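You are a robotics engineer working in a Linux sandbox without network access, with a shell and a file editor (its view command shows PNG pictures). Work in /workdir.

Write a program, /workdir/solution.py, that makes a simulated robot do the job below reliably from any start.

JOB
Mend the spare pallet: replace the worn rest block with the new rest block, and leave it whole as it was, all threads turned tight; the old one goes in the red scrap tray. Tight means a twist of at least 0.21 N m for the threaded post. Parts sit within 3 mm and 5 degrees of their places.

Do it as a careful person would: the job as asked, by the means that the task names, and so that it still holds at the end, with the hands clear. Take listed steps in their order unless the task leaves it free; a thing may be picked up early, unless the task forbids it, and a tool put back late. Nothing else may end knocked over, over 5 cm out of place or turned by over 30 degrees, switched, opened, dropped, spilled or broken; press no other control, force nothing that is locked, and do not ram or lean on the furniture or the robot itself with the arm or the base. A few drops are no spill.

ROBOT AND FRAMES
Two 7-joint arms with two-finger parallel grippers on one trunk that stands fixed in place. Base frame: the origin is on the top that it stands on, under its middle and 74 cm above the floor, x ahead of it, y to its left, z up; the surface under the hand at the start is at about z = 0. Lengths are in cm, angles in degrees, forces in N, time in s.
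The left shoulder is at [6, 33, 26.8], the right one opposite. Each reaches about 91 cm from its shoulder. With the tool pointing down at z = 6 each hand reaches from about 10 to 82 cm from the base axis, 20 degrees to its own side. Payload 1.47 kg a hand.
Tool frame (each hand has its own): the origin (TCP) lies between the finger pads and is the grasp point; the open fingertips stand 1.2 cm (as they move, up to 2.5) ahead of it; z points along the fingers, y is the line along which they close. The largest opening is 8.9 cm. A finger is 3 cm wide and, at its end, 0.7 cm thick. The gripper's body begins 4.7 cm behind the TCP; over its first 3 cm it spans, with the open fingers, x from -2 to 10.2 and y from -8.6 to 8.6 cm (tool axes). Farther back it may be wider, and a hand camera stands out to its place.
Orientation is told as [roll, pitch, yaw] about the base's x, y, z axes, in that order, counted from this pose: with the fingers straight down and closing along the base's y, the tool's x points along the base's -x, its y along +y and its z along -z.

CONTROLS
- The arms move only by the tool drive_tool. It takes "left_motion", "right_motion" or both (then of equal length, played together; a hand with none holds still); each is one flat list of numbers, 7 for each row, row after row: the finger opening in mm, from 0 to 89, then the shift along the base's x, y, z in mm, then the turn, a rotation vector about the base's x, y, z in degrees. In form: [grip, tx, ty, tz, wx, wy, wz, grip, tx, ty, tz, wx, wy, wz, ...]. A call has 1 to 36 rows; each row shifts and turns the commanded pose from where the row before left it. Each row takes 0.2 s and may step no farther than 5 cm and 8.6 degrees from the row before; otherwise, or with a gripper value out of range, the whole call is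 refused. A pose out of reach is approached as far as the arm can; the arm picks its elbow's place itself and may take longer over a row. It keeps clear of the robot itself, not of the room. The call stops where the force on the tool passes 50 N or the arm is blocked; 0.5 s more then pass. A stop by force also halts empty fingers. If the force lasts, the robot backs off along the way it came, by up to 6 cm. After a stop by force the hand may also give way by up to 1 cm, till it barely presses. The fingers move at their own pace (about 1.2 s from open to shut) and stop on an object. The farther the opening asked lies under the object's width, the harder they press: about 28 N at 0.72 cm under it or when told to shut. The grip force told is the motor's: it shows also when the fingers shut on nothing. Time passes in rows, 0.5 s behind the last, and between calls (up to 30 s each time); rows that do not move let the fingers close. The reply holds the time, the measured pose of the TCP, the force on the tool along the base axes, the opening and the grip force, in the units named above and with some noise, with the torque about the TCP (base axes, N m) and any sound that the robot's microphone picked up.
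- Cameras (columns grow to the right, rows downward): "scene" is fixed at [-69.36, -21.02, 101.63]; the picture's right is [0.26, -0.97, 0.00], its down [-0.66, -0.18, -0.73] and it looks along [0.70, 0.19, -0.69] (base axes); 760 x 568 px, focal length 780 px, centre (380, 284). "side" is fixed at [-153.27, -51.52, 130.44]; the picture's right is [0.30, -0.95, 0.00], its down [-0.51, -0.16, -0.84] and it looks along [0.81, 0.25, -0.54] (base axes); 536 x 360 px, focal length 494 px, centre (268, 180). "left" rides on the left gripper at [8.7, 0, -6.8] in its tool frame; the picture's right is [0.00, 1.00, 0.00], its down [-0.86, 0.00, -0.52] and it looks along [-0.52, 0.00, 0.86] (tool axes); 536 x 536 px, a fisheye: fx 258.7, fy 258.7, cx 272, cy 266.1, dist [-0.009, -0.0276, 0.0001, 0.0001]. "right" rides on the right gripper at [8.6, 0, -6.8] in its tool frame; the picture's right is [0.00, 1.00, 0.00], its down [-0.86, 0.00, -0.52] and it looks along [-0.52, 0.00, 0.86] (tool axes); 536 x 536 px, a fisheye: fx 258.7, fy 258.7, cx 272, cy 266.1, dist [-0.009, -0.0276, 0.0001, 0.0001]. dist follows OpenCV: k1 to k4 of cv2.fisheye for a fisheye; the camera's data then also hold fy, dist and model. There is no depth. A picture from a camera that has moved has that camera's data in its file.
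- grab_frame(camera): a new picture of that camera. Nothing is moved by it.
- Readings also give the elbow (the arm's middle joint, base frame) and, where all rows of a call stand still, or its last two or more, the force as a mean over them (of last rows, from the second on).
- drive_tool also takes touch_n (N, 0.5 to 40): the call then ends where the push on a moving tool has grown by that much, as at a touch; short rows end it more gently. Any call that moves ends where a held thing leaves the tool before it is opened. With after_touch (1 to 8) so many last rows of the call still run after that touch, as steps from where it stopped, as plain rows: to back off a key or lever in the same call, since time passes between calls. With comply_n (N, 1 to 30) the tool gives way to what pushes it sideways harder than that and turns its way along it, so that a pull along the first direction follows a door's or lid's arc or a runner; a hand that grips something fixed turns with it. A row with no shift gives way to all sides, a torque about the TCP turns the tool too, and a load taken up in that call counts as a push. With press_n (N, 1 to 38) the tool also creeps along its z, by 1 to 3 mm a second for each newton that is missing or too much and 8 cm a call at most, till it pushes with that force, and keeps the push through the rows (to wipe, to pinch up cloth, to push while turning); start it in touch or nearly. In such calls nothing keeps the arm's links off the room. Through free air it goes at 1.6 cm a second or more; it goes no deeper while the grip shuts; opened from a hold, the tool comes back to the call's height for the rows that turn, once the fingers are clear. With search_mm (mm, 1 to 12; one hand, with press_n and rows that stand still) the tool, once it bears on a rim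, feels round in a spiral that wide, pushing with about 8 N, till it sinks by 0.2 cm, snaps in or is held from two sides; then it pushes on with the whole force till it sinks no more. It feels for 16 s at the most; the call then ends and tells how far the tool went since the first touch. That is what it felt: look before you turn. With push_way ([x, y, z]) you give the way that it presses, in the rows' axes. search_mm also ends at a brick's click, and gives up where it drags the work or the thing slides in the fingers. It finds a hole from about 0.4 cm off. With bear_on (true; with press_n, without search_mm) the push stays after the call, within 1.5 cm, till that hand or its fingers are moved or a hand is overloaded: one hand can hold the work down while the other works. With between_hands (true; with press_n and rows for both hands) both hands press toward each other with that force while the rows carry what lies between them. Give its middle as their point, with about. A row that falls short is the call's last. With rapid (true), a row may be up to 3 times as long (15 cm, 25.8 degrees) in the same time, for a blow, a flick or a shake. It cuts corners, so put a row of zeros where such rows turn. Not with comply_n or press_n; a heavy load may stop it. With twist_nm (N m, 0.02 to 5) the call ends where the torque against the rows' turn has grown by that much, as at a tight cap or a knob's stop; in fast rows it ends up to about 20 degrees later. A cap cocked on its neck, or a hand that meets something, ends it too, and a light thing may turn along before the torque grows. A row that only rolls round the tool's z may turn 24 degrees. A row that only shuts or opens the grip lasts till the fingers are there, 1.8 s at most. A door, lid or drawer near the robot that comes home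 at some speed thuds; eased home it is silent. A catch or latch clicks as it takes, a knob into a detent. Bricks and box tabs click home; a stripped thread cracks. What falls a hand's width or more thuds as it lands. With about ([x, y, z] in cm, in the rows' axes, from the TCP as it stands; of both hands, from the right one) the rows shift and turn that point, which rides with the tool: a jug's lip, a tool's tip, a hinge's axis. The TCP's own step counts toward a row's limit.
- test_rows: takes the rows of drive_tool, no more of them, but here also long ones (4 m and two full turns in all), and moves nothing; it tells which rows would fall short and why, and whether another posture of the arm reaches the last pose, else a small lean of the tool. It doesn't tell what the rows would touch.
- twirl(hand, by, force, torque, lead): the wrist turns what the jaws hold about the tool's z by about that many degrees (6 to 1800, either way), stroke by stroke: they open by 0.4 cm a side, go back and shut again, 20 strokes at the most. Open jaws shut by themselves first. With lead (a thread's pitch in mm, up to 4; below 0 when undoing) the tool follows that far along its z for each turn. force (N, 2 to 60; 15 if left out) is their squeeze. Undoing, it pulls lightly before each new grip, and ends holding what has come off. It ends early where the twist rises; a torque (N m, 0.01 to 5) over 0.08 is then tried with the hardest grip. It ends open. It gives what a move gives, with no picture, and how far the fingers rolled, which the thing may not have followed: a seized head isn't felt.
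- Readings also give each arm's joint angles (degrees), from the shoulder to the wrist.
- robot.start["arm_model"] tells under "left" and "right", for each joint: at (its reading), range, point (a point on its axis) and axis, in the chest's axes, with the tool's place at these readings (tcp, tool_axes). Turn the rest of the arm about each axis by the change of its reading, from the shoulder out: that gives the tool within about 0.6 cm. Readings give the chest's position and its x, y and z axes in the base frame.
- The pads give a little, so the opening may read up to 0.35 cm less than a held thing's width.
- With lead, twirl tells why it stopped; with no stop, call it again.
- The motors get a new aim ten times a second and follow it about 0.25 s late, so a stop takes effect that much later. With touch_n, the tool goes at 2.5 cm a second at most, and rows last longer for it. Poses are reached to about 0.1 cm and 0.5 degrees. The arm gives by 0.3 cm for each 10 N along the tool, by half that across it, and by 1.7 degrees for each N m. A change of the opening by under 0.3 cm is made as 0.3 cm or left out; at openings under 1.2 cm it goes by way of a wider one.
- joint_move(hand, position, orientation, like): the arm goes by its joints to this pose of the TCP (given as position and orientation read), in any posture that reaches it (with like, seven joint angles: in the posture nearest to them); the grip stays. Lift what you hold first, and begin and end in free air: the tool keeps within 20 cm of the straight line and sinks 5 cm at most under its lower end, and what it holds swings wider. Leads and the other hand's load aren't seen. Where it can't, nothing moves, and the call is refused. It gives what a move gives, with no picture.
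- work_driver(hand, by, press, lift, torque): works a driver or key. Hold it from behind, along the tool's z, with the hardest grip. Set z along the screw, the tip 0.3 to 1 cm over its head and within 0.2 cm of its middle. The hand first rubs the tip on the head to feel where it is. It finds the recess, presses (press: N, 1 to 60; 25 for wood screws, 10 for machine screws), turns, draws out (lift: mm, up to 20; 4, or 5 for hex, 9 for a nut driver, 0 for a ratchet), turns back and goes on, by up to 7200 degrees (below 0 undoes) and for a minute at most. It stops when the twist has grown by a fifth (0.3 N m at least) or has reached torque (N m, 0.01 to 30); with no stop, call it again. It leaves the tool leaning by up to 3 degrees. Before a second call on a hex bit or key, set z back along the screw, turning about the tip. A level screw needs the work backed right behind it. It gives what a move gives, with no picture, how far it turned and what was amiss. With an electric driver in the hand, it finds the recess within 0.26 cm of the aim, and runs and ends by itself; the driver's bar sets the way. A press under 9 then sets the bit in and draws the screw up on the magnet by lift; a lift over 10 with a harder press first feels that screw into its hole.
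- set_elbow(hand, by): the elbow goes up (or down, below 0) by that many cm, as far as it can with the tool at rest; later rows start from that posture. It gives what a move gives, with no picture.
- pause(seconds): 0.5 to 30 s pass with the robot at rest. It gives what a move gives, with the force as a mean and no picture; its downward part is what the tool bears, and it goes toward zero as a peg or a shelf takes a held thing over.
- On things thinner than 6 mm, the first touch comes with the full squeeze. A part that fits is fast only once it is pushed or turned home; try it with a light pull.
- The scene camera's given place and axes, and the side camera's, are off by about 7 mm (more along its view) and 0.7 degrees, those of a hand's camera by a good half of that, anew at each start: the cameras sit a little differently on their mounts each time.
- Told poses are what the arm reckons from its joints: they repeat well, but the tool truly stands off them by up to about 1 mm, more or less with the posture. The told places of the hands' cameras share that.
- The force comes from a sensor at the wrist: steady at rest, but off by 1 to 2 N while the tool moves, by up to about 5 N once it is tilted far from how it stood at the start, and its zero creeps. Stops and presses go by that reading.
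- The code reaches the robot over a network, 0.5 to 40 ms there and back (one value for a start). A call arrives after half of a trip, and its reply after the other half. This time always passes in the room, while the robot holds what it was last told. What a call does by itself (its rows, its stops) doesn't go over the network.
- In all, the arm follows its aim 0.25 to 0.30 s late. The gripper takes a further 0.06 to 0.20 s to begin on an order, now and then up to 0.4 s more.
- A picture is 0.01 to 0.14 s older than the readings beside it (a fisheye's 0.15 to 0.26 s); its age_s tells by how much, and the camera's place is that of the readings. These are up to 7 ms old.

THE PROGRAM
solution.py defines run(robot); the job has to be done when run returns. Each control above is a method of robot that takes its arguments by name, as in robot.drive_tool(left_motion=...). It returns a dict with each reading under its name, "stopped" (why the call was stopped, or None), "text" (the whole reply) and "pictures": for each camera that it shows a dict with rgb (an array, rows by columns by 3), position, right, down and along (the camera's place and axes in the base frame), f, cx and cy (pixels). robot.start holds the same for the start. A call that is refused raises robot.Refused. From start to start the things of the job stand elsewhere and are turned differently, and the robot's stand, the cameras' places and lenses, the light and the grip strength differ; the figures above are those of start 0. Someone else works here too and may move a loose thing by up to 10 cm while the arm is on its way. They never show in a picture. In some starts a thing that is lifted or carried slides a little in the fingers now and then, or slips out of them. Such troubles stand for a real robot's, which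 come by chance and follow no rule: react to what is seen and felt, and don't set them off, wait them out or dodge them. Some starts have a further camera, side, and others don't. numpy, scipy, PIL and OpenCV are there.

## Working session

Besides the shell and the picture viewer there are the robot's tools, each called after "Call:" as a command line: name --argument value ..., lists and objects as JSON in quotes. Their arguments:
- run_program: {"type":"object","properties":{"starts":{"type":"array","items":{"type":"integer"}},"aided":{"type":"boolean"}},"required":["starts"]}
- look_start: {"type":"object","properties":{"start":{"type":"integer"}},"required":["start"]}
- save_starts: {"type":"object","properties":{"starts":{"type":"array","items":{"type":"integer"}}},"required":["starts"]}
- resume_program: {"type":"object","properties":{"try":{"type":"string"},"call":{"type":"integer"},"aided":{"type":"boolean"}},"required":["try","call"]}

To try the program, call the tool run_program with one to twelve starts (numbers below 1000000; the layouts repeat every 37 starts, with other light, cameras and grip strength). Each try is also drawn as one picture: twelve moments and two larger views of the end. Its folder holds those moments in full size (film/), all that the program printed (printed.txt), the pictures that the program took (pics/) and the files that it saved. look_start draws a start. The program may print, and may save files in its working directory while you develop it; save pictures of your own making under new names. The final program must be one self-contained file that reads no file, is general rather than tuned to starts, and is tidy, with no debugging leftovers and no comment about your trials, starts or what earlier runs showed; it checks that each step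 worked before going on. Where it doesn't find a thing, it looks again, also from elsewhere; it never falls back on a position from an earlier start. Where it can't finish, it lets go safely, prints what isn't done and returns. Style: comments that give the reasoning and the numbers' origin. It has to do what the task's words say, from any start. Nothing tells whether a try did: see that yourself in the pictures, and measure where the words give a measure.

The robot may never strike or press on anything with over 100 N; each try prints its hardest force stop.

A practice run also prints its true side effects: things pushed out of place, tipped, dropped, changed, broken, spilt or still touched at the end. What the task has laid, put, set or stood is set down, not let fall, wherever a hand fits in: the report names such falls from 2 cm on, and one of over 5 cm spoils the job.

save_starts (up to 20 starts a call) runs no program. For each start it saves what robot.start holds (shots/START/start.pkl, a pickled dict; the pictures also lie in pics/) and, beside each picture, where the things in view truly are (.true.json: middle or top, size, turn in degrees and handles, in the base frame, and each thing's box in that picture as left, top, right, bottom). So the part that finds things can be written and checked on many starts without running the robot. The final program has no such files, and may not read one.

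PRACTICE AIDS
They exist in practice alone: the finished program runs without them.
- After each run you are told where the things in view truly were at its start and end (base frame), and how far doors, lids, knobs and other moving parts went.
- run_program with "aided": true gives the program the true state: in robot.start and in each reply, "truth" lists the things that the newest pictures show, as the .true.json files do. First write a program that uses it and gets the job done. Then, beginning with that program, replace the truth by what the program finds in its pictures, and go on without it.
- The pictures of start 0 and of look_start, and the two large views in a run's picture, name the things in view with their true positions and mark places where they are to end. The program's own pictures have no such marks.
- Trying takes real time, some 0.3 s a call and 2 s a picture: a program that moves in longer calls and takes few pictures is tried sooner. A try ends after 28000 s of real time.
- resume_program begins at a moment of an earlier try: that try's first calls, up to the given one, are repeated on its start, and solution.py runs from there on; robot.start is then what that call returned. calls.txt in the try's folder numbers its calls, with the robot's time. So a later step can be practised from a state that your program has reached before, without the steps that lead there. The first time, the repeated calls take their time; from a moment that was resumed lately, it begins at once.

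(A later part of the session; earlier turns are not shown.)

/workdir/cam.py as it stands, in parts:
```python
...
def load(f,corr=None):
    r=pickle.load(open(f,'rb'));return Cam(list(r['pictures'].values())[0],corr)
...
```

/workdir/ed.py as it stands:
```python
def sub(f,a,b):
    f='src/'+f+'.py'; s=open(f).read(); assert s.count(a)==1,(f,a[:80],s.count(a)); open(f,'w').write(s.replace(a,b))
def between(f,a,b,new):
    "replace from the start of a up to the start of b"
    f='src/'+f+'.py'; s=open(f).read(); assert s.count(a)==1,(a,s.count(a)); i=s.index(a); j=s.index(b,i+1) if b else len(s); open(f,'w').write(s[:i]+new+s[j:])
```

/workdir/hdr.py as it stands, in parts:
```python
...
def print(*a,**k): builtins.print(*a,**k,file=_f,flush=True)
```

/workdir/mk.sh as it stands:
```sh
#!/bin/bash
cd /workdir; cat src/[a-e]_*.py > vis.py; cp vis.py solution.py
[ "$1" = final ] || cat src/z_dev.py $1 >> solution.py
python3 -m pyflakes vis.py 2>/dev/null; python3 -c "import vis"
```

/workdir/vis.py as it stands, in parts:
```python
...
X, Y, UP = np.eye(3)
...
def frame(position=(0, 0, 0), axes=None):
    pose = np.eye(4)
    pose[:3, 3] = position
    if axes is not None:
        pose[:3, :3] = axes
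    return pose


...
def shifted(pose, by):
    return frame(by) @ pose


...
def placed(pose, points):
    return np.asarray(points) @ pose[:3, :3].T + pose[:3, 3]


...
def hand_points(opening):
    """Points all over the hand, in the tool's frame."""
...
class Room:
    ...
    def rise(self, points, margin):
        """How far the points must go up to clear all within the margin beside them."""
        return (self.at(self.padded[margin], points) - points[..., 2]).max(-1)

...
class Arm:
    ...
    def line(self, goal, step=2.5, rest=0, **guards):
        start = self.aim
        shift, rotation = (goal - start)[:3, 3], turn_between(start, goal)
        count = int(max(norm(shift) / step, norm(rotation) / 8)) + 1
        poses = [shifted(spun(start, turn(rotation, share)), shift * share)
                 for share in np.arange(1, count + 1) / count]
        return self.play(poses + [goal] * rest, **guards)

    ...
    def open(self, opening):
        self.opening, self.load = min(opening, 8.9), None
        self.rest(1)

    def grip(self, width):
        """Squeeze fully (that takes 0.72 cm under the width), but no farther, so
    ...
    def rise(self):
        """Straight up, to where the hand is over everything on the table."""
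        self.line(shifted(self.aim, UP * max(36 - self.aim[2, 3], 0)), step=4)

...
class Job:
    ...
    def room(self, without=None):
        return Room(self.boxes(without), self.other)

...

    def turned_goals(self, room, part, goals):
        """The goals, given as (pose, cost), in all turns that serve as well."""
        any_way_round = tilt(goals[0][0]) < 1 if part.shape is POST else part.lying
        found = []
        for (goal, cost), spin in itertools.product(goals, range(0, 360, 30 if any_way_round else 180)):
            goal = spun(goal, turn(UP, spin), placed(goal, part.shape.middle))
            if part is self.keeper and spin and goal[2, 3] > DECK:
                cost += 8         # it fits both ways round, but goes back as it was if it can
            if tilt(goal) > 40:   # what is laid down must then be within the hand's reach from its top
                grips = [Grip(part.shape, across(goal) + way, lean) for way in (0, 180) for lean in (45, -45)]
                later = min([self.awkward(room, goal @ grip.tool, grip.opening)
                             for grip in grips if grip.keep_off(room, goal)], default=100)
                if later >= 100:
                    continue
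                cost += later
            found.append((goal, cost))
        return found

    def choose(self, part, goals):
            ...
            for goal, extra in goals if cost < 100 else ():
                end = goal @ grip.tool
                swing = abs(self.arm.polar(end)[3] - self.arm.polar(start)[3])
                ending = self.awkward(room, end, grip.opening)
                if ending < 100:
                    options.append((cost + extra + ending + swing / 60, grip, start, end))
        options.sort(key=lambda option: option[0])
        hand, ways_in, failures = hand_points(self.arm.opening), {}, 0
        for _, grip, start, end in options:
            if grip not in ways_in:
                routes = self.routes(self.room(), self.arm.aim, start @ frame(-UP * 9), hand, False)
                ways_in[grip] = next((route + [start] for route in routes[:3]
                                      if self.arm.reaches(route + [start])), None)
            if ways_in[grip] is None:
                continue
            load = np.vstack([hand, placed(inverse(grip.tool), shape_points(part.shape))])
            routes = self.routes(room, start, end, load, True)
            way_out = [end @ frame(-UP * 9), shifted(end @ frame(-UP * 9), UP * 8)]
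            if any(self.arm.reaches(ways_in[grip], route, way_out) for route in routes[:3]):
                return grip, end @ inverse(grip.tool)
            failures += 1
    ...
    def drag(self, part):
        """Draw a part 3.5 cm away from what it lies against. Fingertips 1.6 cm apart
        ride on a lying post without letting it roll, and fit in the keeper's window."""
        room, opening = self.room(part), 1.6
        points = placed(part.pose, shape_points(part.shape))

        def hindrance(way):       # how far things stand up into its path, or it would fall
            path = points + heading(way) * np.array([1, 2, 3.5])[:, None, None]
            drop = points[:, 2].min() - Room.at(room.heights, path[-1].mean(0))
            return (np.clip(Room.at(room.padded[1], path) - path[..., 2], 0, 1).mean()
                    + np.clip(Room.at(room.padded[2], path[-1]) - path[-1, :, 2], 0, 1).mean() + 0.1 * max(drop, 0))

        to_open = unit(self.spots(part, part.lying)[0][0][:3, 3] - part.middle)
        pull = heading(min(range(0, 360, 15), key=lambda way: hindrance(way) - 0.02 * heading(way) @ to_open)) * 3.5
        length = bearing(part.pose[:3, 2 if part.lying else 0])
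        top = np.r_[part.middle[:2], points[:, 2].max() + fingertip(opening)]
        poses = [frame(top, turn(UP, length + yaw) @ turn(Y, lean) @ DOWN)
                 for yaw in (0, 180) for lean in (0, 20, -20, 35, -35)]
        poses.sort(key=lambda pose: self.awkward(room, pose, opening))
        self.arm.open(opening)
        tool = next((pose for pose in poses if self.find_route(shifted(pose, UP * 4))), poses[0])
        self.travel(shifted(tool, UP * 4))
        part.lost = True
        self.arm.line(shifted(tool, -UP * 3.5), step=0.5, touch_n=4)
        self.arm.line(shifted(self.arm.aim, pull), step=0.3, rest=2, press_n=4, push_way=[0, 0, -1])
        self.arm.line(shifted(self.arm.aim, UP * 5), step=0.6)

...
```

```bash
cd /workdir && cat > e1.py <<'EOF'
from ed import *
sub('e_job','''    def turned_goals(self, room, part, goals):
''','''    def backs_out(self, room, tool, opening):
        """Whether the hand has room to come in and to draw back along its fingers."""
        hand = hand_points(opening)
        return all(room.rise(placed(tool @ frame(-UP * back), hand), 0) <= 0 for back in (3, 6, 9))

    def turned_goals(self, room, part, goals):
''')
sub('e_job','''        for _, grip, start, end in options:
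            if grip not in ways_in:
''','''        for _, grip, start, end in options:
            if not (self.backs_out(room, start, grip.opening) and self.backs_out(room, end, grip.opening)):
                continue
            if grip not in ways_in:
''')
sub('e_job','''        self.arm.line(shifted(tool, -UP * 3.5), step=0.5, touch_n=4)
''','''        self.arm.line(shifted(tool, -UP * 3.5), step=0.25, touch_n=4)     # slowly: the table does not give
''')
EOF
python3 e1.py && ./mk.sh && cat u21.py && cat u22.py && cat mkd.sh
```

```text
from u9 import *
import sys
def state(run,n):
    j=setup(run); v=lp(run,n); j.pallet=v.pallet
    for q,(nm,p,h) in zip(j.parts,v.parts): q.pose=p; q.in_hand=h
    d=pickle.load(open(f'runs/{run}/room.pkl','rb')); j.bare,j.other=d['bare'],d['other']
    j.reserved=j.spots(j.keeper)[0][0][:3,3]
    return j
if __name__=='__main__':
    j=state(sys.argv[1],int(sys.argv[2])); q=j.parts[int(sys.argv[3])]; print(q.name,F(q.pose))
    room=j.room(q)
    for way in itertools.product((90,270),(0,12,-12,24,-24),(0,4.5,-4.5,6,-6)):
        g=Grip(q.shape,*way); ok=g.keep_off(room,q.pose); T=q.pose@g.tool
        P=placed(T,hand_points(g.opening)); r=Room.at(room.padded[0],P)-P[:,2]; i=r.argmax()
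        print(way,ok,round(g.cost,1),round(j.awkward(room,T,g.opening)),hand_points(g.opening)[i],P[i],round(r[i],2),round(j.arm.polar(T)[3]))
from u21 import *
import sys
run=sys.argv[1]; j=state(run,int(sorted(glob.glob(f'runs/{run}/p*.pkl'))[int(sys.argv[2])][-7:-4])); q=j.parts[int(sys.argv[3])]; q.in_hand=None; print(F(q.pose))
def why(q,goals):
    room=j.room(q); G=j.grips(q,room); print('grips',len(G))
    for g in G:
        T=q.pose@g.tool; P=placed(T,hand_points(g.opening)); r=Room.at(room.padded[0],P)-P[:,2]; i=r.argmax()
        a=j.awkward(room,T,g.opening)
        best=min((j.awkward(room,spun(goal,turn(UP,s),placed(goal,q.shape.middle))@g.tool,g.opening) for goal,_ in goals for s in range(0,360,30)))
        if tilt(T)>90: print(f"w{g.width:.1f} lean{180-tilt(T):.0f} tw{j.arm.polar(T)[3]:.0f} a{a:.0f} end{best:.0f}",hand_points(g.opening)[i],P[i],round(r[i],1))
why(q,j.spots(q))
print([ (n.name,F(n.pose)) for n in j.parts])
#!/bin/bash
(echo "SEED=$1; PROB=$2"; cat x_drop.py) > x_tmp.py; ./mk.sh x_tmp.py
```

```bash
cd /workdir && ./mkd.sh 77 "(0.3,0.4,0.6,0.6,0.4,0.3)" && cat x_drop.py
```

```text
_P=dict(zip(('take post','take the keeper','put the worn','put the new','put the keeper','screw post'),PROB))
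def _travel(self, goal, part=None):
    if not hasattr(self,'_rng'):
        self._rng=np.random.default_rng(int(abs(self.robot.start['left_position'][0]*1000+self.new.pose[0,3]*100))+SEED); self._seen=set()
    key=next((k for k in _P if self.step.startswith(k)),None) if part else None
    if key is None or self.step in self._seen: return _travel0(self,goal,part)
    self._seen.add(self.step)
    if self._rng.random()>_P[key]: return _travel0(self,goal,part)
    share=self._rng.uniform(0.1,0.9); route=self.find_route(goal,part)
    if not route: return _travel0(self,goal,part)
    a=self.arm; o,l=a.opening,a.load; rows0=a.rows
    def rows(poses):
        r=rows0(poses)
        if norm((poses[-1]-end)[:3,3])<1e-6:
            for i in range(max(len(poses)-4,0),len(poses)): r[7*i]=(l+0.35)*10
        return r
    route=route[:max(int(len(route)*share),2)]; end=route[-1]
    a.load=None; a.rows=rows
    try: a.follow(route,1.6)
    finally: del a.rows
    LOG('DROP',key,round(share,2),_fmt(a.pose@part.in_hand))
    a.rest(2); a.load=l
    if not a.holds(): raise Trouble('it slipped out of the fingers')
    _travel0(self,goal,part)
_travel0=Job.travel; Job.travel=_travel
```

Call:
run_program --starts '[152,153,154,155,156,157,158,159,160,161,162,163]' --aided true

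```text
start 152: the program ran to its end; ended at 875 s after 604 calls; force stops 0; side effects: none; picture: runs/046_start152/film.png
truly, at the start (base frame, cm): new rest block middle [9.6, 21.2, 3.3], turned -133.0 degrees; keeper plate middle [27.0, 22.5, 4.1], turned -135.0 degrees; threaded post middle [31.3, 26.7, 11.5], turned -135.0 degrees; threaded post middle [22.8, 18.2, 11.5], turned -135.0 degrees; worn rest block middle [27.0, 22.5, 5.7], turned -135.0 degrees; red scrap tray top [13.0, -11.8, 0.4], turned -165.0 degrees; post stand middle [45.6, 42.4, 1.5], turned -109.0 degrees; leaflet middle [55.4, 5.9, 13.3], turned -130.0 degrees; spare pallet middle [30.7, 18.8, 3.0], turned -135.0 degrees
truly, at the end (base frame, cm): new rest block middle [27.0, 22.5, 5.7], turned -135.0 degrees; keeper plate middle [26.9, 22.5, 4.1], turned -135.0 degrees; threaded post middle [31.2, 26.7, 11.4], turned 142.0 degrees; threaded post middle [22.8, 18.2, 11.4], turned 117.0 degrees; worn rest block middle [12.7, -11.7, 3.7], turned 104.0 degrees; red scrap tray top [13.0, -11.8, 0.4], turned -165.0 degrees; spare pallet middle [30.7, 18.7, 3.0], turned -135.0 degrees; leaflet middle [55.4, 5.9, 13.3], turned -130.0 degrees; post stand middle [45.8, 42.7, 1.5], turned -110.0 degrees; scrap tray middle [13.0, -11.8, 2.5], turned -165.0 degrees
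Trouble to take the keeper plate off: it slipped out of the fingers.
Trouble to put the worn block in the tray: it slipped out of the fingers.
Trouble to put the keeper plate back: the hand could not get round it.
Trouble to screw post 1 on: it slipped out of the fingers.
Trouble to screw post 2 on: it sits too far askew in the fingers to be turned.
The pallet is mended.

start 153: the program ran to its end; ended at 814 s after 527 calls; force stops 0; side effects: none; picture: runs/046_start153/film.png
truly, at the start (base frame, cm): new rest block middle [28.9, -39.8, 3.3], turned -77.0 degrees; keeper plate middle [27.0, -22.5, 4.1], turned -45.0 degrees; threaded post middle [22.8, -18.2, 11.5], turned -45.0 degrees; threaded post middle [31.3, -26.7, 11.5], turned -45.0 degrees; worn rest block middle [27.0, -22.5, 5.7], turned -45.0 degrees; red scrap tray top [53.6, -39.4, 0.4], turned -62.0 degrees; leaflet middle [59.7, 2.0, 13.3], turned -45.0 degrees; spare pallet middle [30.7, -18.8, 3.0], turned -45.0 degrees; scrap tray middle [53.6, -39.4, 2.5], turned -62.0 degrees; post stand middle [13.3, -5.6, 1.5], turned -51.0 degrees
truly, at the end (base frame, cm): new rest block middle [26.9, -22.5, 5.7], turned -45.0 degrees; keeper plate middle [27.0, -22.5, 4.1], turned -45.0 degrees; threaded post middle [22.6, -18.2, 11.4], turned -55.0 degrees; threaded post middle [31.1, -26.7, 11.4], turned -124.0 degrees; worn rest block middle [53.7, -39.7, 3.7], turned -51.0 degrees; red scrap tray top [53.6, -39.4, 0.4], turned -62.0 degrees; spare pallet middle [30.6, -18.8, 3.0], turned -45.0 degrees; post stand middle [13.3, -5.6, 1.5], turned -51.0 degrees; scrap tray middle [53.6, -39.4, 2.5], turned -62.0 degrees; leaflet middle [59.7, 2.0, 13.3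], turned -45.0 degrees
Trouble to put the worn block in the tray: it slipped out of the fingers.
Trouble to put the keeper plate back: it slipped out of the fingers.
Trouble to screw post 1 on: it sits too far askew in the fingers to be turned.
The pallet is mended.

start 154: the program ran to its end; ended at 554 s after 367 calls; force stops 0; side effects: none; picture: runs/046_start154/film.png
truly, at the start (base frame, cm): new rest block middle [11.6, 20.7, 3.3], turned 130.0 degrees; keeper plate middle [27.0, 22.5, 4.1], turned -135.0 degrees; threaded post middle [31.3, 26.7, 11.5], turned -135.0 degrees; threaded post middle [22.8, 18.2, 11.5], turned -135.0 degrees; worn rest block middle [27.0, 22.5, 5.7], turned -135.0 degrees; red scrap tray top [12.9, -8.7, 0.4], turned -153.0 degrees; post stand middle [49.7, 37.5, 1.5], turned -163.0 degrees
truly, at the end (base frame, cm): new rest block middle [11.6, 20.7, 3.3], turned 130.0 degrees; keeper plate middle [27.0, 22.5, 4.1], turned -135.0 degrees; threaded post middle [36.0, 55.2, 6.9], turned -61.0 degrees; threaded post middle [30.7, -3.2, 1.5], turned 150.0 degrees; worn rest block middle [27.0, 22.5, 5.7], turned -135.0 degrees; red scrap tray top [37.5, -11.1, 0.6], turned -25.0 degrees; leaflet middle [57.9, 9.4, 13.3], turned -122.0 degrees; scrap tray middle [37.5, -11.2, 2.7], turned -25.0 degrees; spare pallet middle [30.7, 18.8, 3.0], turned -135.0 degrees
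Trouble to take post 1 off: it slipped out of the fingers.
Trouble to take post 2 off: it slipped out of the fingers.
Trouble to take post 2 off: the hand could not get round it.
Trouble to take post 2 off: the hand could not get round it.
Trouble to take post 2 off: the hand could not get round it.
Trouble to take post 2 off: the hand could not get round it.
Trouble to take post 2 off: the hand could not get round it.
Trouble to take post 2 off: something is in the fingers' way.
Trouble to take post 2 off: something is in the fingers' way.
Trouble to take post 2 off: something is in the fingers' way.
Not done: take post 2 off, and all after it (something is in the fingers' way).

start 155: the program ran to its end; ended at 804 s after 541 calls; force stops 0; side effects: none; picture: runs/046_start155/film.png
truly, at the start (base frame, cm): new rest block middle [27.2, -50.9, 3.3], turned 143.0 degrees; keeper plate middle [27.0, -29.6, 4.1], turned -45.0 degrees; threaded post middle [22.8, -25.3, 11.5], turned -45.0 degrees; threaded post middle [31.3, -33.8, 11.5], turned -45.0 degrees; worn rest block middle [27.0, -29.6, 5.7], turned -45.0 degrees; red scrap tray top [51.7, -44.5, 0.4], turned -11.0 degrees; leaflet middle [49.0, -3.8, 13.3], turned -49.0 degrees; scrap tray middle [51.7, -44.5, 2.5], turned -11.0 degrees; spare pallet middle [30.7, -25.8, 3.0], turned -45.0 degrees; post stand middle [13.7, -12.9, 1.5], turned -42.0 degrees
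truly, at the end (base frame, cm): new rest block middle [27.0, -29.6, 5.7], turned 135.0 degrees; keeper plate middle [27.0, -29.7, 4.1], turned -45.0 degrees; threaded post middle [22.8, -25.4, 11.4], turned -57.0 degrees; threaded post middle [31.3, -33.9, 11.4], turned -141.0 degrees; worn rest block middle [51.2, -43.3, 3.7], turned -71.0 degrees; red scrap tray top [51.7, -44.5, 0.4], turned -11.0 degrees; spare pallet middle [30.7, -25.9, 3.0], turned -45.0 degrees; post stand middle [13.7, -12.9, 1.5], turned -42.0 degrees; leaflet middle [49.0, -3.8, 13.3], turned -49.0 degrees; scrap tray middle [51.7, -44.5, 2.5], turned -11.0 degrees
Trouble to take post 1 off: the arm fell short.
Trouble to put the new block on: it slipped out of the fingers.
Trouble to screw post 1 on: it slipped out of the fingers.
The pallet is mended.

start 156: the program ran to its end; ended at 836 s after 534 calls; force stops 0; side effects: none; picture: runs/046_start156/film.png
truly, at the start (base frame, cm): new rest block middle [27.6, -50.8, 3.3], turned 81.0 degrees; keeper plate middle [27.0, -29.6, 4.1], turned -45.0 degrees; threaded post middle [22.8, -25.3, 11.5], turned -45.0 degrees; threaded post middle [31.3, -33.8, 11.5], turned -45.0 degrees; worn rest block middle [27.0, -29.6, 5.7], turned -45.0 degrees; red scrap tray top [57.8, -42.7, 0.4], turned -24.0 degrees; leaflet middle [45.4, -7.1, 13.3], turned -47.0 degrees; spare pallet middle [30.7, -25.8, 3.0], turned -45.0 degrees; scrap tray middle [57.8, -42.7, 2.5], turned -24.0 degrees
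truly, at the end (base frame, cm): new rest block middle [26.9, -29.6, 5.7], turned 135.0 degrees; keeper plate middle [26.8, -29.6, 4.1], turned -45.0 degrees; threaded post middle [22.6, -25.3, 11.4], turned -100.0 degrees; threaded post middle [31.1, -33.8, 11.4], turned -143.0 degrees; worn rest block middle [57.6, -42.7, 3.7], turned -53.0 degrees; red scrap tray top [57.8, -42.7, 0.4], turned -24.0 degrees; spare pallet middle [30.6, -25.9, 3.0], turned -45.0 degrees; leaflet middle [45.4, -7.1, 13.3], turned -47.0 degrees; post stand middle [9.8, -12.5, 1.5], turned -62.0 degrees; scrap tray middle [57.8, -42.7, 2.5], turned -24.0 degrees
Trouble to take the keeper plate off: it slipped out of the fingers.
Trouble to put the keeper plate back: the arm was stopped: stopped in row 9 (right hand): the held thing left the tool; the commanded pose is now the measured one.
Trouble to put the keeper plate back: the hand could not get round it.
The pallet is mended.

start 157: the program ran to its end; ended at 903 s after 635 calls; force stops 0; side effects: none; picture: runs/046_start157/film.png
truly, at the start (base frame, cm): new rest block middle [0.5, 16.1, 3.3], turned -3.0 degrees; keeper plate middle [27.0, 29.6, 4.1], turned -135.0 degrees; threaded post middle [31.3, 33.8, 11.5], turned -135.0 degrees; threaded post middle [22.8, 25.3, 11.5], turned -135.0 degrees; worn rest block middle [27.0, 29.6, 5.7], turned -135.0 degrees; red scrap tray top [16.2, -4.8, 0.4], turned -147.0 degrees; post stand middle [44.1, 45.2, 1.5], turned -98.0 degrees; spare pallet middle [30.7, 25.8, 3.0], turned -135.0 degrees
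truly, at the end (base frame, cm): new rest block middle [27.0, 29.6, 5.7], turned 45.0 degrees; keeper plate middle [27.0, 29.6, 4.1], turned -135.0 degrees; threaded post middle [31.3, 33.8, 11.4], turned -68.0 degrees; threaded post middle [22.8, 25.3, 11.4], turned -148.0 degrees; worn rest block middle [16.2, -4.6, 3.7], turned 152.0 degrees; red scrap tray top [16.2, -4.8, 0.4], turned -147.0 degrees; spare pallet middle [30.7, 25.8, 3.0], turned -135.0 degrees; post stand middle [44.1, 45.2, 1.5], turned -98.0 degrees; leaflet middle [54.4, 6.8, 13.3], turned -121.0 degrees; scrap tray middle [16.2, -4.8, 2.5], turned -147.0 degrees
Trouble to take post 2 off: it is not where it was.
Trouble to put the keeper plate back: it slipped out of the fingers.
Trouble to screw post 1 on: it slipped out of the fingers.
Trouble to screw post 2 on: it slipped out of the fingers.
The pallet is mended.

start 158: the program ran to its end; ended at 817 s after 526 calls; force stops 0; side effects: none; picture: runs/046_start158/film.png
truly, at the start (base frame, cm): new rest block middle [33.3, -47.0, 3.3], turned 52.0 degrees; keeper plate middle [27.0, -22.5, 4.1], turned -45.0 degrees; threaded post middle [22.8, -18.2, 11.5], turned -45.0 degrees; threaded post middle [31.3, -26.7, 11.5], turned -45.0 degrees; worn rest block middle [27.0, -22.5, 5.7], turned -45.0 degrees; red scrap tray top [51.5, -34.6, 0.4], turned -65.0 degrees; leaflet middle [58.7, -3.6, 13.3], turned -40.0 degrees; spare pallet middle [30.7, -18.8, 3.0], turned -45.0 degrees; scrap tray middle [51.5, -34.6, 2.5], turned -65.0 degrees; post stand middle [15.7, -1.2, 1.5], turned -75.0 degrees
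truly, at the end (base frame, cm): new rest block middle [27.0, -22.5, 5.7], turned 135.0 degrees; keeper plate middle [27.0, -22.4, 4.1], turned -45.0 degrees; threaded post middle [22.8, -18.2, 11.4], turned -70.0 degrees; threaded post middle [31.2, -26.7, 11.4], turned -125.0 degrees; worn rest block middle [51.4, -34.4, 3.7], turned 24.0 degrees; red scrap tray top [51.5, -34.6, 0.4], turned -65.0 degrees; spare pallet middle [30.7, -18.8, 3.0], turned -45.0 degrees; post stand middle [15.7, -1.2, 1.5], turned -75.0 degrees; scrap tray middle [51.5, -34.6, 2.5], turned -65.0 degrees; leaflet middle [58.7, -3.6, 13.3], turned -40.0 degrees
Trouble to put the worn block in the tray: it slipped out of the fingers.
Trouble to put the worn block in the tray: it is not where it was.
The pallet is mended.

start 159: the program ran to its end; ended at 872 s after 587 calls; force stops 0; side effects: none; picture: runs/046_start159/film.png
truly, at the start (base frame, cm): new rest block middle [13.5, 12.6, 3.3], turned 92.0 degrees; keeper plate middle [27.0, 29.6, 4.1], turned -135.0 degrees; threaded post middle [31.3, 33.8, 11.5], turned -135.0 degrees; threaded post middle [22.8, 25.3, 11.5], turned -135.0 degrees; worn rest block middle [27.0, 29.6, 5.7], turned -135.0 degrees; red scrap tray top [21.7, -6.7, 0.4], turned -123.0 degrees; post stand middle [47.4, 41.2, 1.5], turned -116.0 degrees; spare pallet middle [30.7, 25.8, 3.0], turned -135.0 degrees; leaflet middle [52.3, 9.1, 13.3], turned -137.0 degrees; scrap tray middle [21.7, -6.7, 2.5], turned -123.0 degrees
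truly, at the end (base frame, cm): new rest block middle [27.0, 29.6, 5.7], turned -135.0 degrees; keeper plate middle [27.0, 29.6, 4.1], turned -135.0 degrees; threaded post middle [31.2, 33.8, 11.4], turned -120.0 degrees; threaded post middle [22.7, 25.4, 11.4], turned -164.0 degrees; worn rest block middle [21.9, -6.5, 3.7], turned 148.0 degrees; red scrap tray top [21.7, -6.7, 0.4], turned -123.0 degrees; spare pallet middle [30.7, 25.9, 3.0], turned -135.0 degrees; post stand middle [47.4, 41.2, 1.5], turned -116.0 degrees; leaflet middle [52.3, 9.1, 13.3], turned -137.0 degrees; scrap tray middle [21.7, -6.7, 2.5], turned -123.0 degrees
Trouble to take the keeper plate off: it slipped out of the fingers.
Trouble to put the keeper plate back: it slipped out of the fingers.
Trouble to put the keeper plate back: the hand could not get round it.
Trouble to screw post 1 on: it slipped out of the fingers.
The pallet is mended.

start 160: the program ran to its end; ended at 785 s after 539 calls; force stops 0; side effects: none; picture: runs/046_start160/film.png
truly, at the start (base frame, cm): new rest block middle [7.9, 19.1, 3.3], turned -44.0 degrees; keeper plate middle [27.0, 29.6, 4.1], turned -135.0 degrees; threaded post middle [31.3, 33.8, 11.5], turned -135.0 degrees; threaded post middle [22.8, 25.3, 11.5], turned -135.0 degrees; worn rest block middle [27.0, 29.6, 5.7], turned -135.0 degrees; red scrap tray top [15.9, 5.1, 0.4], turned -127.0 degrees; post stand middle [40.2, 51.0, 1.5], turned -122.0 degrees; spare pallet middle [30.7, 25.8, 3.0], turned -135.0 degrees; leaflet middle [52.9, 14.1, 13.3], turned -144.0 degrees
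truly, at the end (base frame, cm): new rest block middle [27.0, 29.6, 5.7], turned 45.0 degrees; keeper plate middle [26.9, 29.6, 4.1], turned -135.0 degrees; threaded post middle [31.2, 33.8, 11.4], turned -125.0 degrees; threaded post middle [22.8, 25.3, 11.4], turned -102.0 degrees; worn rest block middle [16.0, 5.0, 3.7], turned 143.0 degrees; red scrap tray top [15.9, 5.1, 0.4], turned -127.0 degrees; spare pallet middle [30.7, 25.9, 3.0], turned -135.0 degrees; leaflet middle [52.9, 14.1, 13.3], turned -144.0 degrees; post stand middle [40.2, 51.0, 1.5], turned -122.0 degrees; scrap tray middle [15.9, 5.1, 2.5], turned -127.0 degrees
Trouble to take post 2 off: it slipped out of the fingers.
Trouble to put the keeper plate back: it slipped out of the fingers.
The pallet is mended.

start 161: the program ran to its end; ended at 864 s after 561 calls; force stops 0; side effects: none; picture: runs/046_start161/film.png
truly, at the start (base frame, cm): new rest block middle [36.9, -50.3, 3.3], turned -36.0 degrees; keeper plate middle [27.0, -29.6, 4.1], turned -45.0 degrees; threaded post middle [22.8, -25.3, 11.5], turned -45.0 degrees; threaded post middle [31.3, -33.8, 11.5], turned -45.0 degrees; worn rest block middle [27.0, -29.6, 5.7], turned -45.0 degrees; red scrap tray top [59.1, -46.5, 0.4], turned -21.0 degrees; leaflet middle [53.1, 0.4, 13.3], turned -42.0 degrees; scrap tray middle [59.1, -46.5, 2.5], turned -21.0 degrees; spare pallet middle [30.7, -25.8, 3.0], turned -45.0 degrees
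truly, at the end (base frame, cm): new rest block middle [27.0, -29.5, 5.7], turned -45.0 degrees; keeper plate middle [27.0, -29.5, 4.1], turned -45.0 degrees; threaded post middle [22.8, -25.3, 11.4], turned -99.0 degrees; threaded post middle [31.3, -33.8, 11.4], turned -145.0 degrees; worn rest block middle [59.0, -46.4, 3.7], turned -80.0 degrees; red scrap tray top [59.1, -46.5, 0.4], turned -21.0 degrees; spare pallet middle [30.7, -25.9, 3.0], turned -45.0 degrees; post stand middle [8.1, -9.6, 1.5], turned -28.0 degrees; leaflet middle [53.1, 0.4, 13.3], turned -42.0 degrees; scrap tray middle [59.1, -46.5, 2.5], turned -21.0 degrees
Trouble to put the worn block in the tray: it slipped out of the fingers.
Trouble to put the keeper plate back: it slipped out of the fingers.
Trouble to screw post 2 on: it slipped out of the fingers.
Trouble to screw post 2 on: it slipped out of the fingers.
Trouble to screw post 2 on: the arm fell short.
The pallet is mended.

start 162: the program ran to its end; ended at 964 s after 665 calls; force stops 0; side effects: none; picture: runs/046_start162/film.png
truly, at the start (base frame, cm): new rest block middle [23.0, -41.1, 3.3], turned 41.0 degrees; keeper plate middle [27.0, -29.6, 4.1], turned -45.0 degrees; threaded post middle [22.8, -25.3, 11.5], turned -45.0 degrees; threaded post middle [31.3, -33.8, 11.5], turned -45.0 degrees; worn rest block middle [27.0, -29.6, 5.7], turned -45.0 degrees; red scrap tray top [56.2, -45.8, 0.4], turned -77.0 degrees; leaflet middle [45.3, 1.0, 13.3], turned -25.0 degrees; scrap tray middle [56.2, -45.8, 2.5], turned -77.0 degrees; spare pallet middle [30.7, -25.8, 3.0], turned -45.0 degrees
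truly, at the end (base frame, cm): new rest block middle [27.0, -29.5, 5.7], turned -45.0 degrees; keeper plate middle [27.1, -29.5, 4.1], turned -45.0 degrees; threaded post middle [22.8, -25.3, 11.4], turned -101.0 degrees; threaded post middle [31.3, -33.8, 11.4], turned -122.0 degrees; worn rest block middle [56.0, -46.1, 3.7], turned -167.0 degrees; red scrap tray top [56.2, -46.0, 0.4], turned -77.0 degrees; spare pallet middle [30.7, -25.8, 3.0], turned -45.0 degrees; post stand middle [8.5, -13.7, 1.5], turned -80.0 degrees; leaflet middle [45.3, 1.0, 13.3], turned -25.0 degrees; scrap tray middle [56.2, -46.0, 2.5], turned -77.0 degrees
Trouble to take post 2 off: the arm fell short.
Trouble to put the worn block in the tray: it slipped out of the fingers.
Trouble to put the worn block in the tray: the hand could not get round it.
Trouble to put the new block on: it slipped out of the fingers.
Trouble to put the keeper plate back: it slipped out of the fingers.
The pallet is mended.

start 163: the program ran to its end; ended at 719 s after 467 calls; force stops 0; side effects: none; picture: runs/046_start163/film.png
truly, at the start (base frame, cm): new rest block middle [11.0, 4.5, 3.3], turned 48.0 degrees; keeper plate middle [27.0, 22.5, 4.1], turned -135.0 degrees; threaded post middle [31.3, 26.7, 11.5], turned -135.0 degrees; threaded post middle [22.8, 18.2, 11.5], turned -135.0 degrees; worn rest block middle [27.0, 22.5, 5.7], turned -135.0 degrees; red scrap tray top [14.7, -11.5, 0.4], turned -137.0 degrees; leaflet middle [51.0, -4.3, 13.3], turned -139.0 degrees; scrap tray middle [14.7, -11.5, 2.5], turned -137.0 degrees
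truly, at the end (base frame, cm): new rest block middle [27.0, 22.5, 5.7], turned 45.0 degrees; keeper plate middle [21.8, 27.9, 0.5], turned -138.0 degrees; threaded post middle [41.9, 39.4, 6.9], turned -60.0 degrees; threaded post middle [58.0, 47.6, 6.9], turned -3.0 degrees; worn rest block middle [14.7, -11.3, 3.7], turned 134.0 degrees; red scrap tray top [14.7, -11.5, 0.4], turned -137.0 degrees; spare pallet middle [30.7, 18.8, 3.0], turned -135.0 degrees; scrap tray middle [14.7, -11.5, 2.5], turned -137.0 degrees
Trouble to take post 2 off: it slipped out of the fingers.
Trouble to take post 2 off: the hand could not get round it.
Trouble to take the keeper plate off: it slipped out of the fingers.
Trouble to put the keeper plate back: it slipped out of the fingers.
Trouble to put the keeper plate back: the hand could not get round it.
Trouble to put the keeper plate back: the arm fell short.
Trouble to put the keeper plate back: the hand could not get round it.
Trouble to put the keeper plate back: the hand could not get round it.
Trouble to put the keeper plate back: the hand could not get round it.
Trouble to put the keeper plate back: the hand could not get round it.
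Trouble to put the keeper plate back: the hand could not get round it.
Trouble to put the keeper plate back: the arm fell short.
Not done: put the keeper plate back, and all after it (the arm fell short).
```

```bash
cd /workdir; grep -n -E "DROP|TROUBLE|TRUTH|> attempt|< recover|> drag|< choose|touch_n=4|press_n=4" runs/046_start154/log.txt | cut -c1-215 | sed -n '4,60p'
```

```text
106:DROP take post 0.48 [42.78 34.66  4.58]y-118.0t0.3
108:TROUBLE it slipped out of the fingers
137:TRUTH [23.87 43.51  1.42] new [11.6, 20.7, 3.3]y130.0t0 keep[27.0, 22.5, 4.1]y-135.0t0 thre[24.0, 43.7, 1.5]y-3.0t90 thre[22.8, 18.2, 11.5]y-135.0t0 worn[27.0, 22.5, 5.7]y-135.0t0
138:< recover <post [23.38 36.68  1.22]y-94.1t88.3> = None  cpu1.5
141:< choose <post [23.38 36.68  1.22]y-94.1t88.3> = (<grip w3.0 [1.45 0.   9.09] lean75 c3.0> [35.95 55.36  0.  ]y-90.0t0.0)  cpu1.6
172:> attempt take post 2 off  <post [22.72 18.1   4.6 ]y-134.8t0.0>
175:< choose <post [22.72 18.1   4.6 ]y-134.8t0.0> = (<grip w3.0 [ 0.   0.  11.7] lean0 c0.0> [28.95 -4.64  0.  ]y120.0t0.0)  
239:DROP take post 0.56 [28.83 -4.86  4.2 ]y-151.9t0.3
241:TROUBLE it slipped out of the fingers
270:TRUTH [ 24.21 -10.93   1.55] new [11.6, 20.7, 3.3]y130.0t0 keep[27.0, 22.5, 4.1]y-135.0t0 thre[36.0, 55.2, 6.9]y-61.0t0 thre[24.3, -10.8, 1.5]y-159.0t90 worn[27.0, 22.5, 5.7]y-135.0t0
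271:< recover <post [21.79 -4.52  1.54]y110.6t89.8> = None  cpu1.9
272:< choose <post [21.79 -4.52  1.54]y110.6t89.8> = None  
273:< choose <post [21.79 -4.52  1.54]y110.6t89.8> = None  
274:> drag <post [21.79 -4.52  1.54]y110.6t89.8>
281:  #188 t293.0 n31 touch_n=4 [24.24, -10.87, 6.72] [-0.3, 0.0, 110.5] F [0.0, 0.4, 1.0] T -0.01 w 1.55 0.0 q [44, 17, 24, 127, -11, 38, 6] e [14, 22, 53] STOP row 14 (left hand): the force on the tool changed by 
282:  #189 t296.4 n14 press_n=4 push_way=[0, 0, -1] [27.6, -9.94, 6.67] [-0.2, 0.0, 110.5] F [-1.25, 0.12, 4.48] T 0.02 w 1.55 0.2 q [41, 17, 22, 126, -11, 39, 2] e [15, 23, 53] 
285:TROUBLE the hand could not get round it
313:TRUTH [27.07 -9.79  1.39] new [11.6, 20.7, 3.3]y130.0t0 keep[27.0, 22.5, 4.1]y-135.0t0 thre[36.0, 55.2, 6.9]y-61.0t0 thre[27.2, -9.7, 1.5]y-159.0t90 worn[27.0, 22.5, 5.7]y-135.0t0
314:< recover <post [24.68 -3.37  1.33]y110.5t89.5> = None  cpu1.5
315:< choose <post [24.68 -3.37  1.33]y110.5t89.5> = None  
316:< choose <post [24.68 -3.37  1.33]y110.5t89.5> = None  
317:> drag <post [24.68 -3.37  1.33]y110.5t89.5>
324:  #211 t328.0 n31 touch_n=4 [27.08, -9.79, 6.75] [0.0, 0.0, 110.8] F [-0.1, 0.1, 1.1] T 0.0 w 1.55 0.0 q [11, 26, 54, 125, -31, 43, 17] e [21, 26, 52] STOP row 13 (left hand): the force on the tool changed by as
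325:  #212 t331.3 n14 press_n=4 push_way=[0, 0, -1] [28.88, -12.76, 5.41] [0.0, 0.0, 110.8] F [-0.67, 1.16, 3.16] T 0.01 w 1.55 0.1 q [18, 33, 49, 117, -35, 46, 18] e [23, 24, 50] 
328:TROUBLE the hand could not get round it
357:TRUTH [26.98 -9.89  1.38] new [11.6, 20.7, 3.3]y130.0t0 keep[27.0, 22.5, 4.1]y-135.0t0 thre[36.0, 55.2, 6.9]y-61.0t0 thre[27.1, -9.8, 1.5]y-159.0t90 worn[27.0, 22.5, 5.7]y-135.0t0
358:< recover <post [24.57 -3.48  1.33]y110.5t89.6> = None  cpu1.4
359:< choose <post [24.57 -3.48  1.33]y110.5t89.6> = None  
360:< choose <post [24.57 -3.48  1.33]y110.5t89.6> = None  
361:> drag <post [24.57 -3.48  1.33]y110.5t89.6>
368:  #235 t363.0 n31 touch_n=4 [26.92, -9.89, 7.51] [0.1, -0.2, 110.6] F [0.3, 0.0, 1.2] T 0.0 w 1.55 0.1 q [13, 24, 53, 125, -28, 44, 14] e [19, 26, 52] STOP row 9 (left hand): the force on the tool changed by as 
369:  #236 t366.4 n14 press_n=4 push_way=[0, 0, -1] [28.79, -12.84, 5.89] [0.1, -0.2, 110.6] F [-0.06, -0.22, 0.21] T -0.01 w 1.55 0.2 q [19, 32, 47, 117, -32, 46, 16] e [22, 23, 50] 
372:TROUBLE the hand could not get round it
400:TRUTH [26.99 -9.88  1.57] new [11.6, 20.7, 3.3]y130.0t0 keep[27.0, 22.5, 4.1]y-135.0t0 thre[36.0, 55.2, 6.9]y-61.0t0 thre[27.1, -9.8, 1.5]y-159.0t90 worn[27.0, 22.5, 5.7]y-135.0t0
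401:< recover <post [24.57 -3.48  1.51]y-69.3t89.4> = None  cpu1.7
402:< choose <post [24.57 -3.48  1.51]y-69.3t89.4> = None  
403:< choose <post [24.57 -3.48  1.51]y-69.3t89.4> = None  
404:> drag <post [24.57 -3.48  1.51]y-69.3t89.4>
411:  #258 t397.6 n31 touch_n=4 [26.91, -9.89, 7.54] [0.1, 0.2, 110.8] F [0.0, 0.2, 1.3] T 0.0 w 1.55 0.1 q [3, 31, 63, 124, -38, 48, 22] e [23, 27, 51] STOP row 11 (left hand): the force on the tool changed by as m
412:  #259 t401.0 n14 press_n=4 push_way=[0, 0, -1] [28.71, -12.88, 7.01] [0.1, 0.2, 110.8] F [-0.01, -0.07, 0.09] T 0.0 w 1.55 0.0 q [10, 36, 58, 116, -40, 50, 22] e [24, 25, 49] 
415:TROUBLE the hand could not get round it
444:TRUTH [27.56 -9.71  1.6 ] new [11.6, 20.7, 3.3]y130.0t0 keep[27.0, 22.5, 4.1]y-135.0t0 thre[36.0, 55.2, 6.9]y-61.0t0 thre[27.6, -9.6, 1.5]y21.0t90 worn[27.0, 22.5, 5.7]y-135.0t0
445:< recover <post [25.06 -3.33  1.55]y-69.5t89.5> = None  cpu1.6
446:< choose <post [25.06 -3.33  1.55]y-69.5t89.5> = None  
449:< choose <post [25.06 -3.33  1.55]y-69.5t89.5> = (<grip w3.0 [-1.09 -0.    4.1 ] lean90 c6.2> [27.52 -9.58  1.5 ]y-30.0t90.0)  
480:TROUBLE the hand could not get round it
488:< choose <post [27.5  -9.55  1.22]y2.8t89.5> = (<grip w3.0 [-1.73 -0.02 10.3 ] lean60 c4.1> [28.95 -4.64  0.  ]y-120.0t0.0)  cpu1.2
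498:TROUBLE something is in the fingers' way
532:TRUTH [30.94 -3.58  1.53] new [11.6, 20.7, 3.3]y130.0t0 keep[27.0, 22.5, 4.1]y-135.0t0 thre[36.0, 55.2, 6.9]y-61.0t0 thre[31.0, -3.5, 1.5]y150.0t90 worn[27.0, 22.5, 5.7]y-135.0t0
533:< recover <post [27.51 -9.51  1.59]y-66.7t90.5> = None  cpu1.8
536:< choose <post [27.51 -9.51  1.59]y-66.7t90.5> = (<grip w3.0 [-1.58 -0.02 10.21] lean60 c3.6> [27.95 -5.64 -0.  ]y-120.0t0.0)  cpu1.4
547:TROUBLE something is in the fingers' way
581:TRUTH [30.92 -3.57  1.5 ] new [11.6, 20.7, 3.3]y130.0t0 keep[27.0, 22.5, 4.1]y-135.0t0 thre[36.0, 55.2, 6.9]y-61.0t0 thre[31.0, -3.5, 1.5]y150.0t90 worn[27.0, 22.5, 5.7]y-135.0t0
582:< recover <post [27.49 -9.5   1.56]y-62.2t90.4> = None  cpu2.0
585:< choose <post [27.49 -9.5   1.56]y-62.2t90.4> = (<grip w3.0 [-1.6  -0.02 10.22] lean60 c3.7> [27.95 -5.64 -0.  ]y-120.0t0.0)  cpu1.3
596:TROUBLE something is in the fingers' way
```

View /workdir/runs/046_start154/film.png

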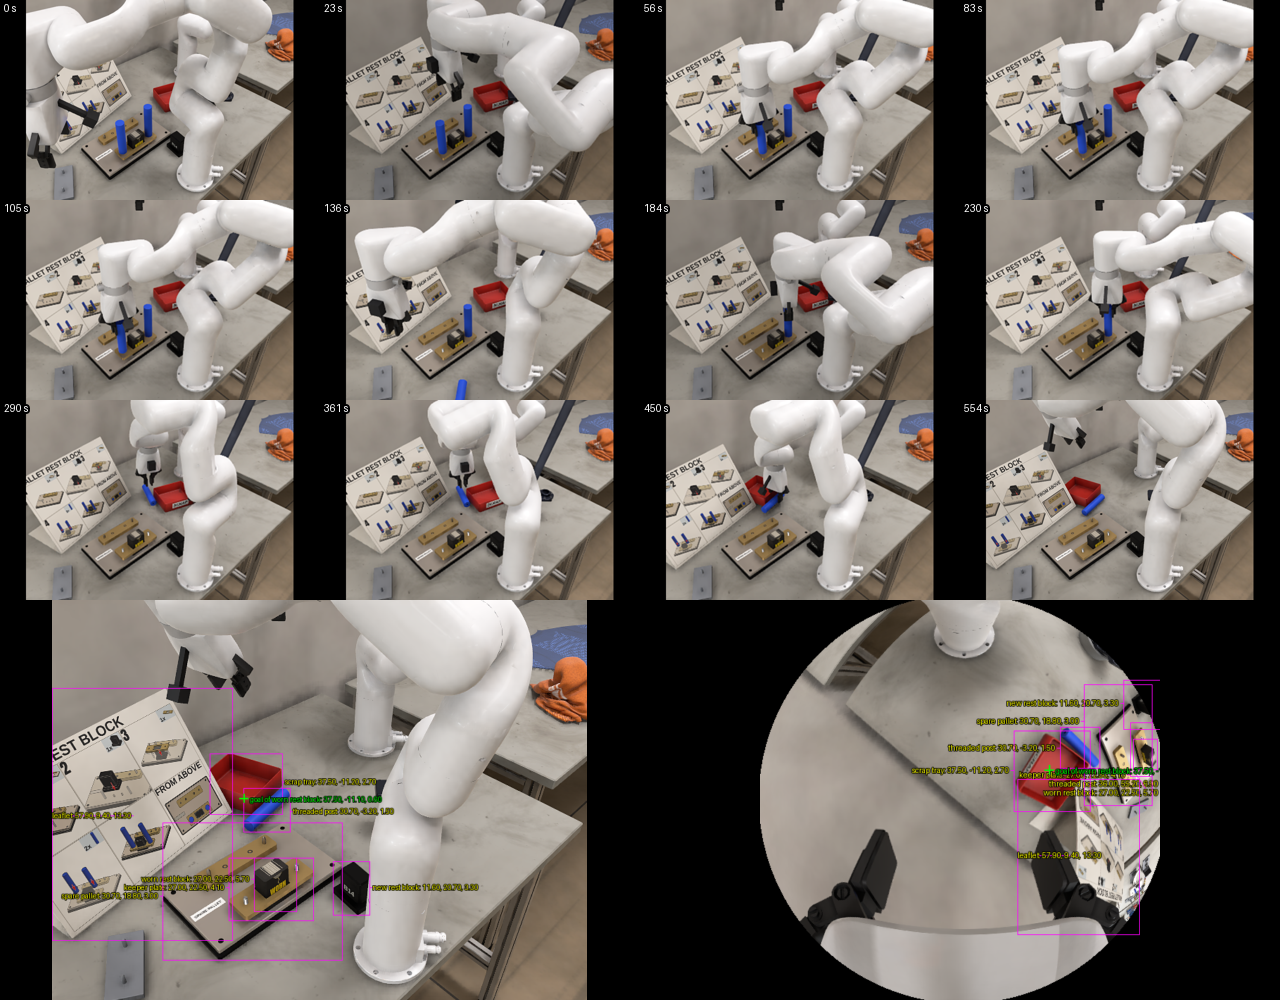

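```bash
cd /workdir && sed -n 239,284p runs/046_start154/log.txt | grep -E "picture" ; cat u10.py | head -30; python3 - <<'EOF'
import pickle,glob
for f in sorted(glob.glob('runs/046_start154/p*.pkl')):
    d=pickle.load(open(f,'rb'))
    t=[x for x in (d['truth'] or []) if 'scrap tray'==x['name']]
    m=[p for p in d['parts'] if p[0]=='scrap tray']
    print(f[-7:-4], t and (t[0].get('centre'),t[0].get('yaw')), m and m[0][1][:2,3].round(1))
EOF
```

```text
  #173 picture
  #176 picture
  #179 picture
  #182 picture
from dv import *
import sys
ims=[]
for a in sys.argv[1:]:
    run,n=a.split(':')
    if n=='f': ims.append(cv2.resize(cv2.imread(sorted(glob.glob(f'runs/{run}/film/11_*'))[0])[...,::-1],(600,536))); continue
    if n.startswith('-'): n=sorted(glob.glob(f'runs/{run}/p[0-9]*.pkl'))[int(n)][-7:-4]
    v=lp(run,int(n)); its=[]
    for nm,p,h in v.parts:
        sh=POST if nm=='post' else KEEPER if 'keeper' in nm else TRAY if 'tray' in nm else BLOCK
        its.append((sh,p if h is None else v.tool@h))
    ims.append(draw(v,its,1))
mont(ims,3,'v/a.png',1)
011 ([12.9, -8.7, 2.5], -153.0) []
014 ([12.9, -8.7, 2.5], -153.0) []
017 ([12.9, -8.7, 2.5], -153.0) []
021 ([12.9, -8.7, 2.5], -153.0) []
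025 ([12.9, -8.7, 2.5], -153.0) []
031 [] [12.8 -9.3]
034 ([12.9, -8.7, 2.5], -153.0) [12.8 -9.3]
035 ([12.9, -8.7, 2.5], -153.0) [12.8 -9.3]
084 [] [12.8 -9.3]
087 [] [12.8 -9.3]
090 [] [12.8 -9.3]
093 [] [12.8 -9.3]
099 [] [12.8 -9.3]
102 [] [12.8 -9.3]
107 [] [12.8 -9.3]
112 [] [12.8 -9.3]
118 ([12.9, -8.7, 2.5], -153.0) [12.8 -9.3]
121 ([12.9, -8.7, 2.5], -153.0) [12.8 -9.3]
122 ([12.9, -8.7, 2.5], -153.0) [12.8 -9.3]
173 ([12.8, -8.7, 2.5], -153.0) [12.8 -9.3]
176 ([12.8, -8.7, 2.5], -153.0) [12.8 -9.3]
179 ([12.8, -8.7, 2.5], -153.0) [12.8 -9.3]
182 ([12.8, -8.7, 2.5], -153.0) [12.8 -9.3]
196 ([15.7, -8.7, 2.5], -147.0) [12.8 -9.3]
199 ([15.7, -8.7, 2.5], -147.0) [12.8 -9.3]
202 ([15.7, -8.7, 2.5], -147.0) [12.8 -9.3]
205 ([15.7, -8.7, 2.5], -147.0) [12.8 -9.3]
220 ([16.0, -8.9, 2.5], -149.0) [12.8 -9.3]
223 ([16.0, -8.9, 2.5], -149.0) [12.8 -9.3]
226 ([16.0, -8.9, 2.5], -149.0) [12.8 -9.3]
229 ([16.0, -8.9, 2.5], -149.0) [12.8 -9.3]
243 ([16.4, -9.2, 2.5], -151.0) [12.8 -9.3]
246 ([16.4, -9.2, 2.5], -151.0) [12.8 -9.3]
249 ([16.4, -9.2, 2.5], -151.0) [12.8 -9.3]
252 ([16.4, -9.2, 2.5], -151.0) [12.8 -9.3]
267 ([18.0, -10.5, 2.5], -158.0) [12.8 -9.3]
270 ([18.0, -10.5, 2.5], -158.0) [12.8 -9.3]
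273 ([18.0, -10.5, 2.5], -158.0) [12.8 -9.3]
276 ([18.0, -10.5, 2.5], -158.0) [12.8 -9.3]
283 ([18.0, -10.5, 2.5], -158.0) [12.8 -9.3]
286 ([17.9, -10.5, 2.5], -158.0) [12.8 -9.3]
291 ([37.2, -10.3, 3.8], -30.0) [12.8 -9.3]
296 ([37.4, -10.4, 2.7], -30.0) [12.8 -9.3]
305 ([37.4, -10.4, 2.7], -30.0) [12.8 -9.3]
313 ([37.5, -10.7, 2.7], -28.0) [12.8 -9.3]
316 ([37.5, -10.7, 2.7], -28.0) [12.8 -9.3]
319 ([37.5, -10.7, 2.7], -28.0) [12.8 -9.3]
322 ([37.5, -10.7, 2.7], -28.0) [12.8 -9.3]
326 ([37.5, -10.7, 2.7], -28.0) [12.8 -9.3]
333 ([37.5, -10.7, 2.7], -28.0) [12.8 -9.3]
341 ([37.5, -10.9, 2.7], -27.0) [12.8 -9.3]
344 ([37.5, -10.9, 2.7], -27.0) [12.8 -9.3]
347 ([37.5, -10.9, 2.7], -27.0) [12.8 -9.3]
350 ([37.5, -10.9, 2.7], -27.0) [12.8 -9.3]
354 ([37.5, -10.9, 2.7], -27.0) [12.8 -9.3]
361 ([37.5, -10.9, 2.7], -27.0) [12.8 -9.3]
```

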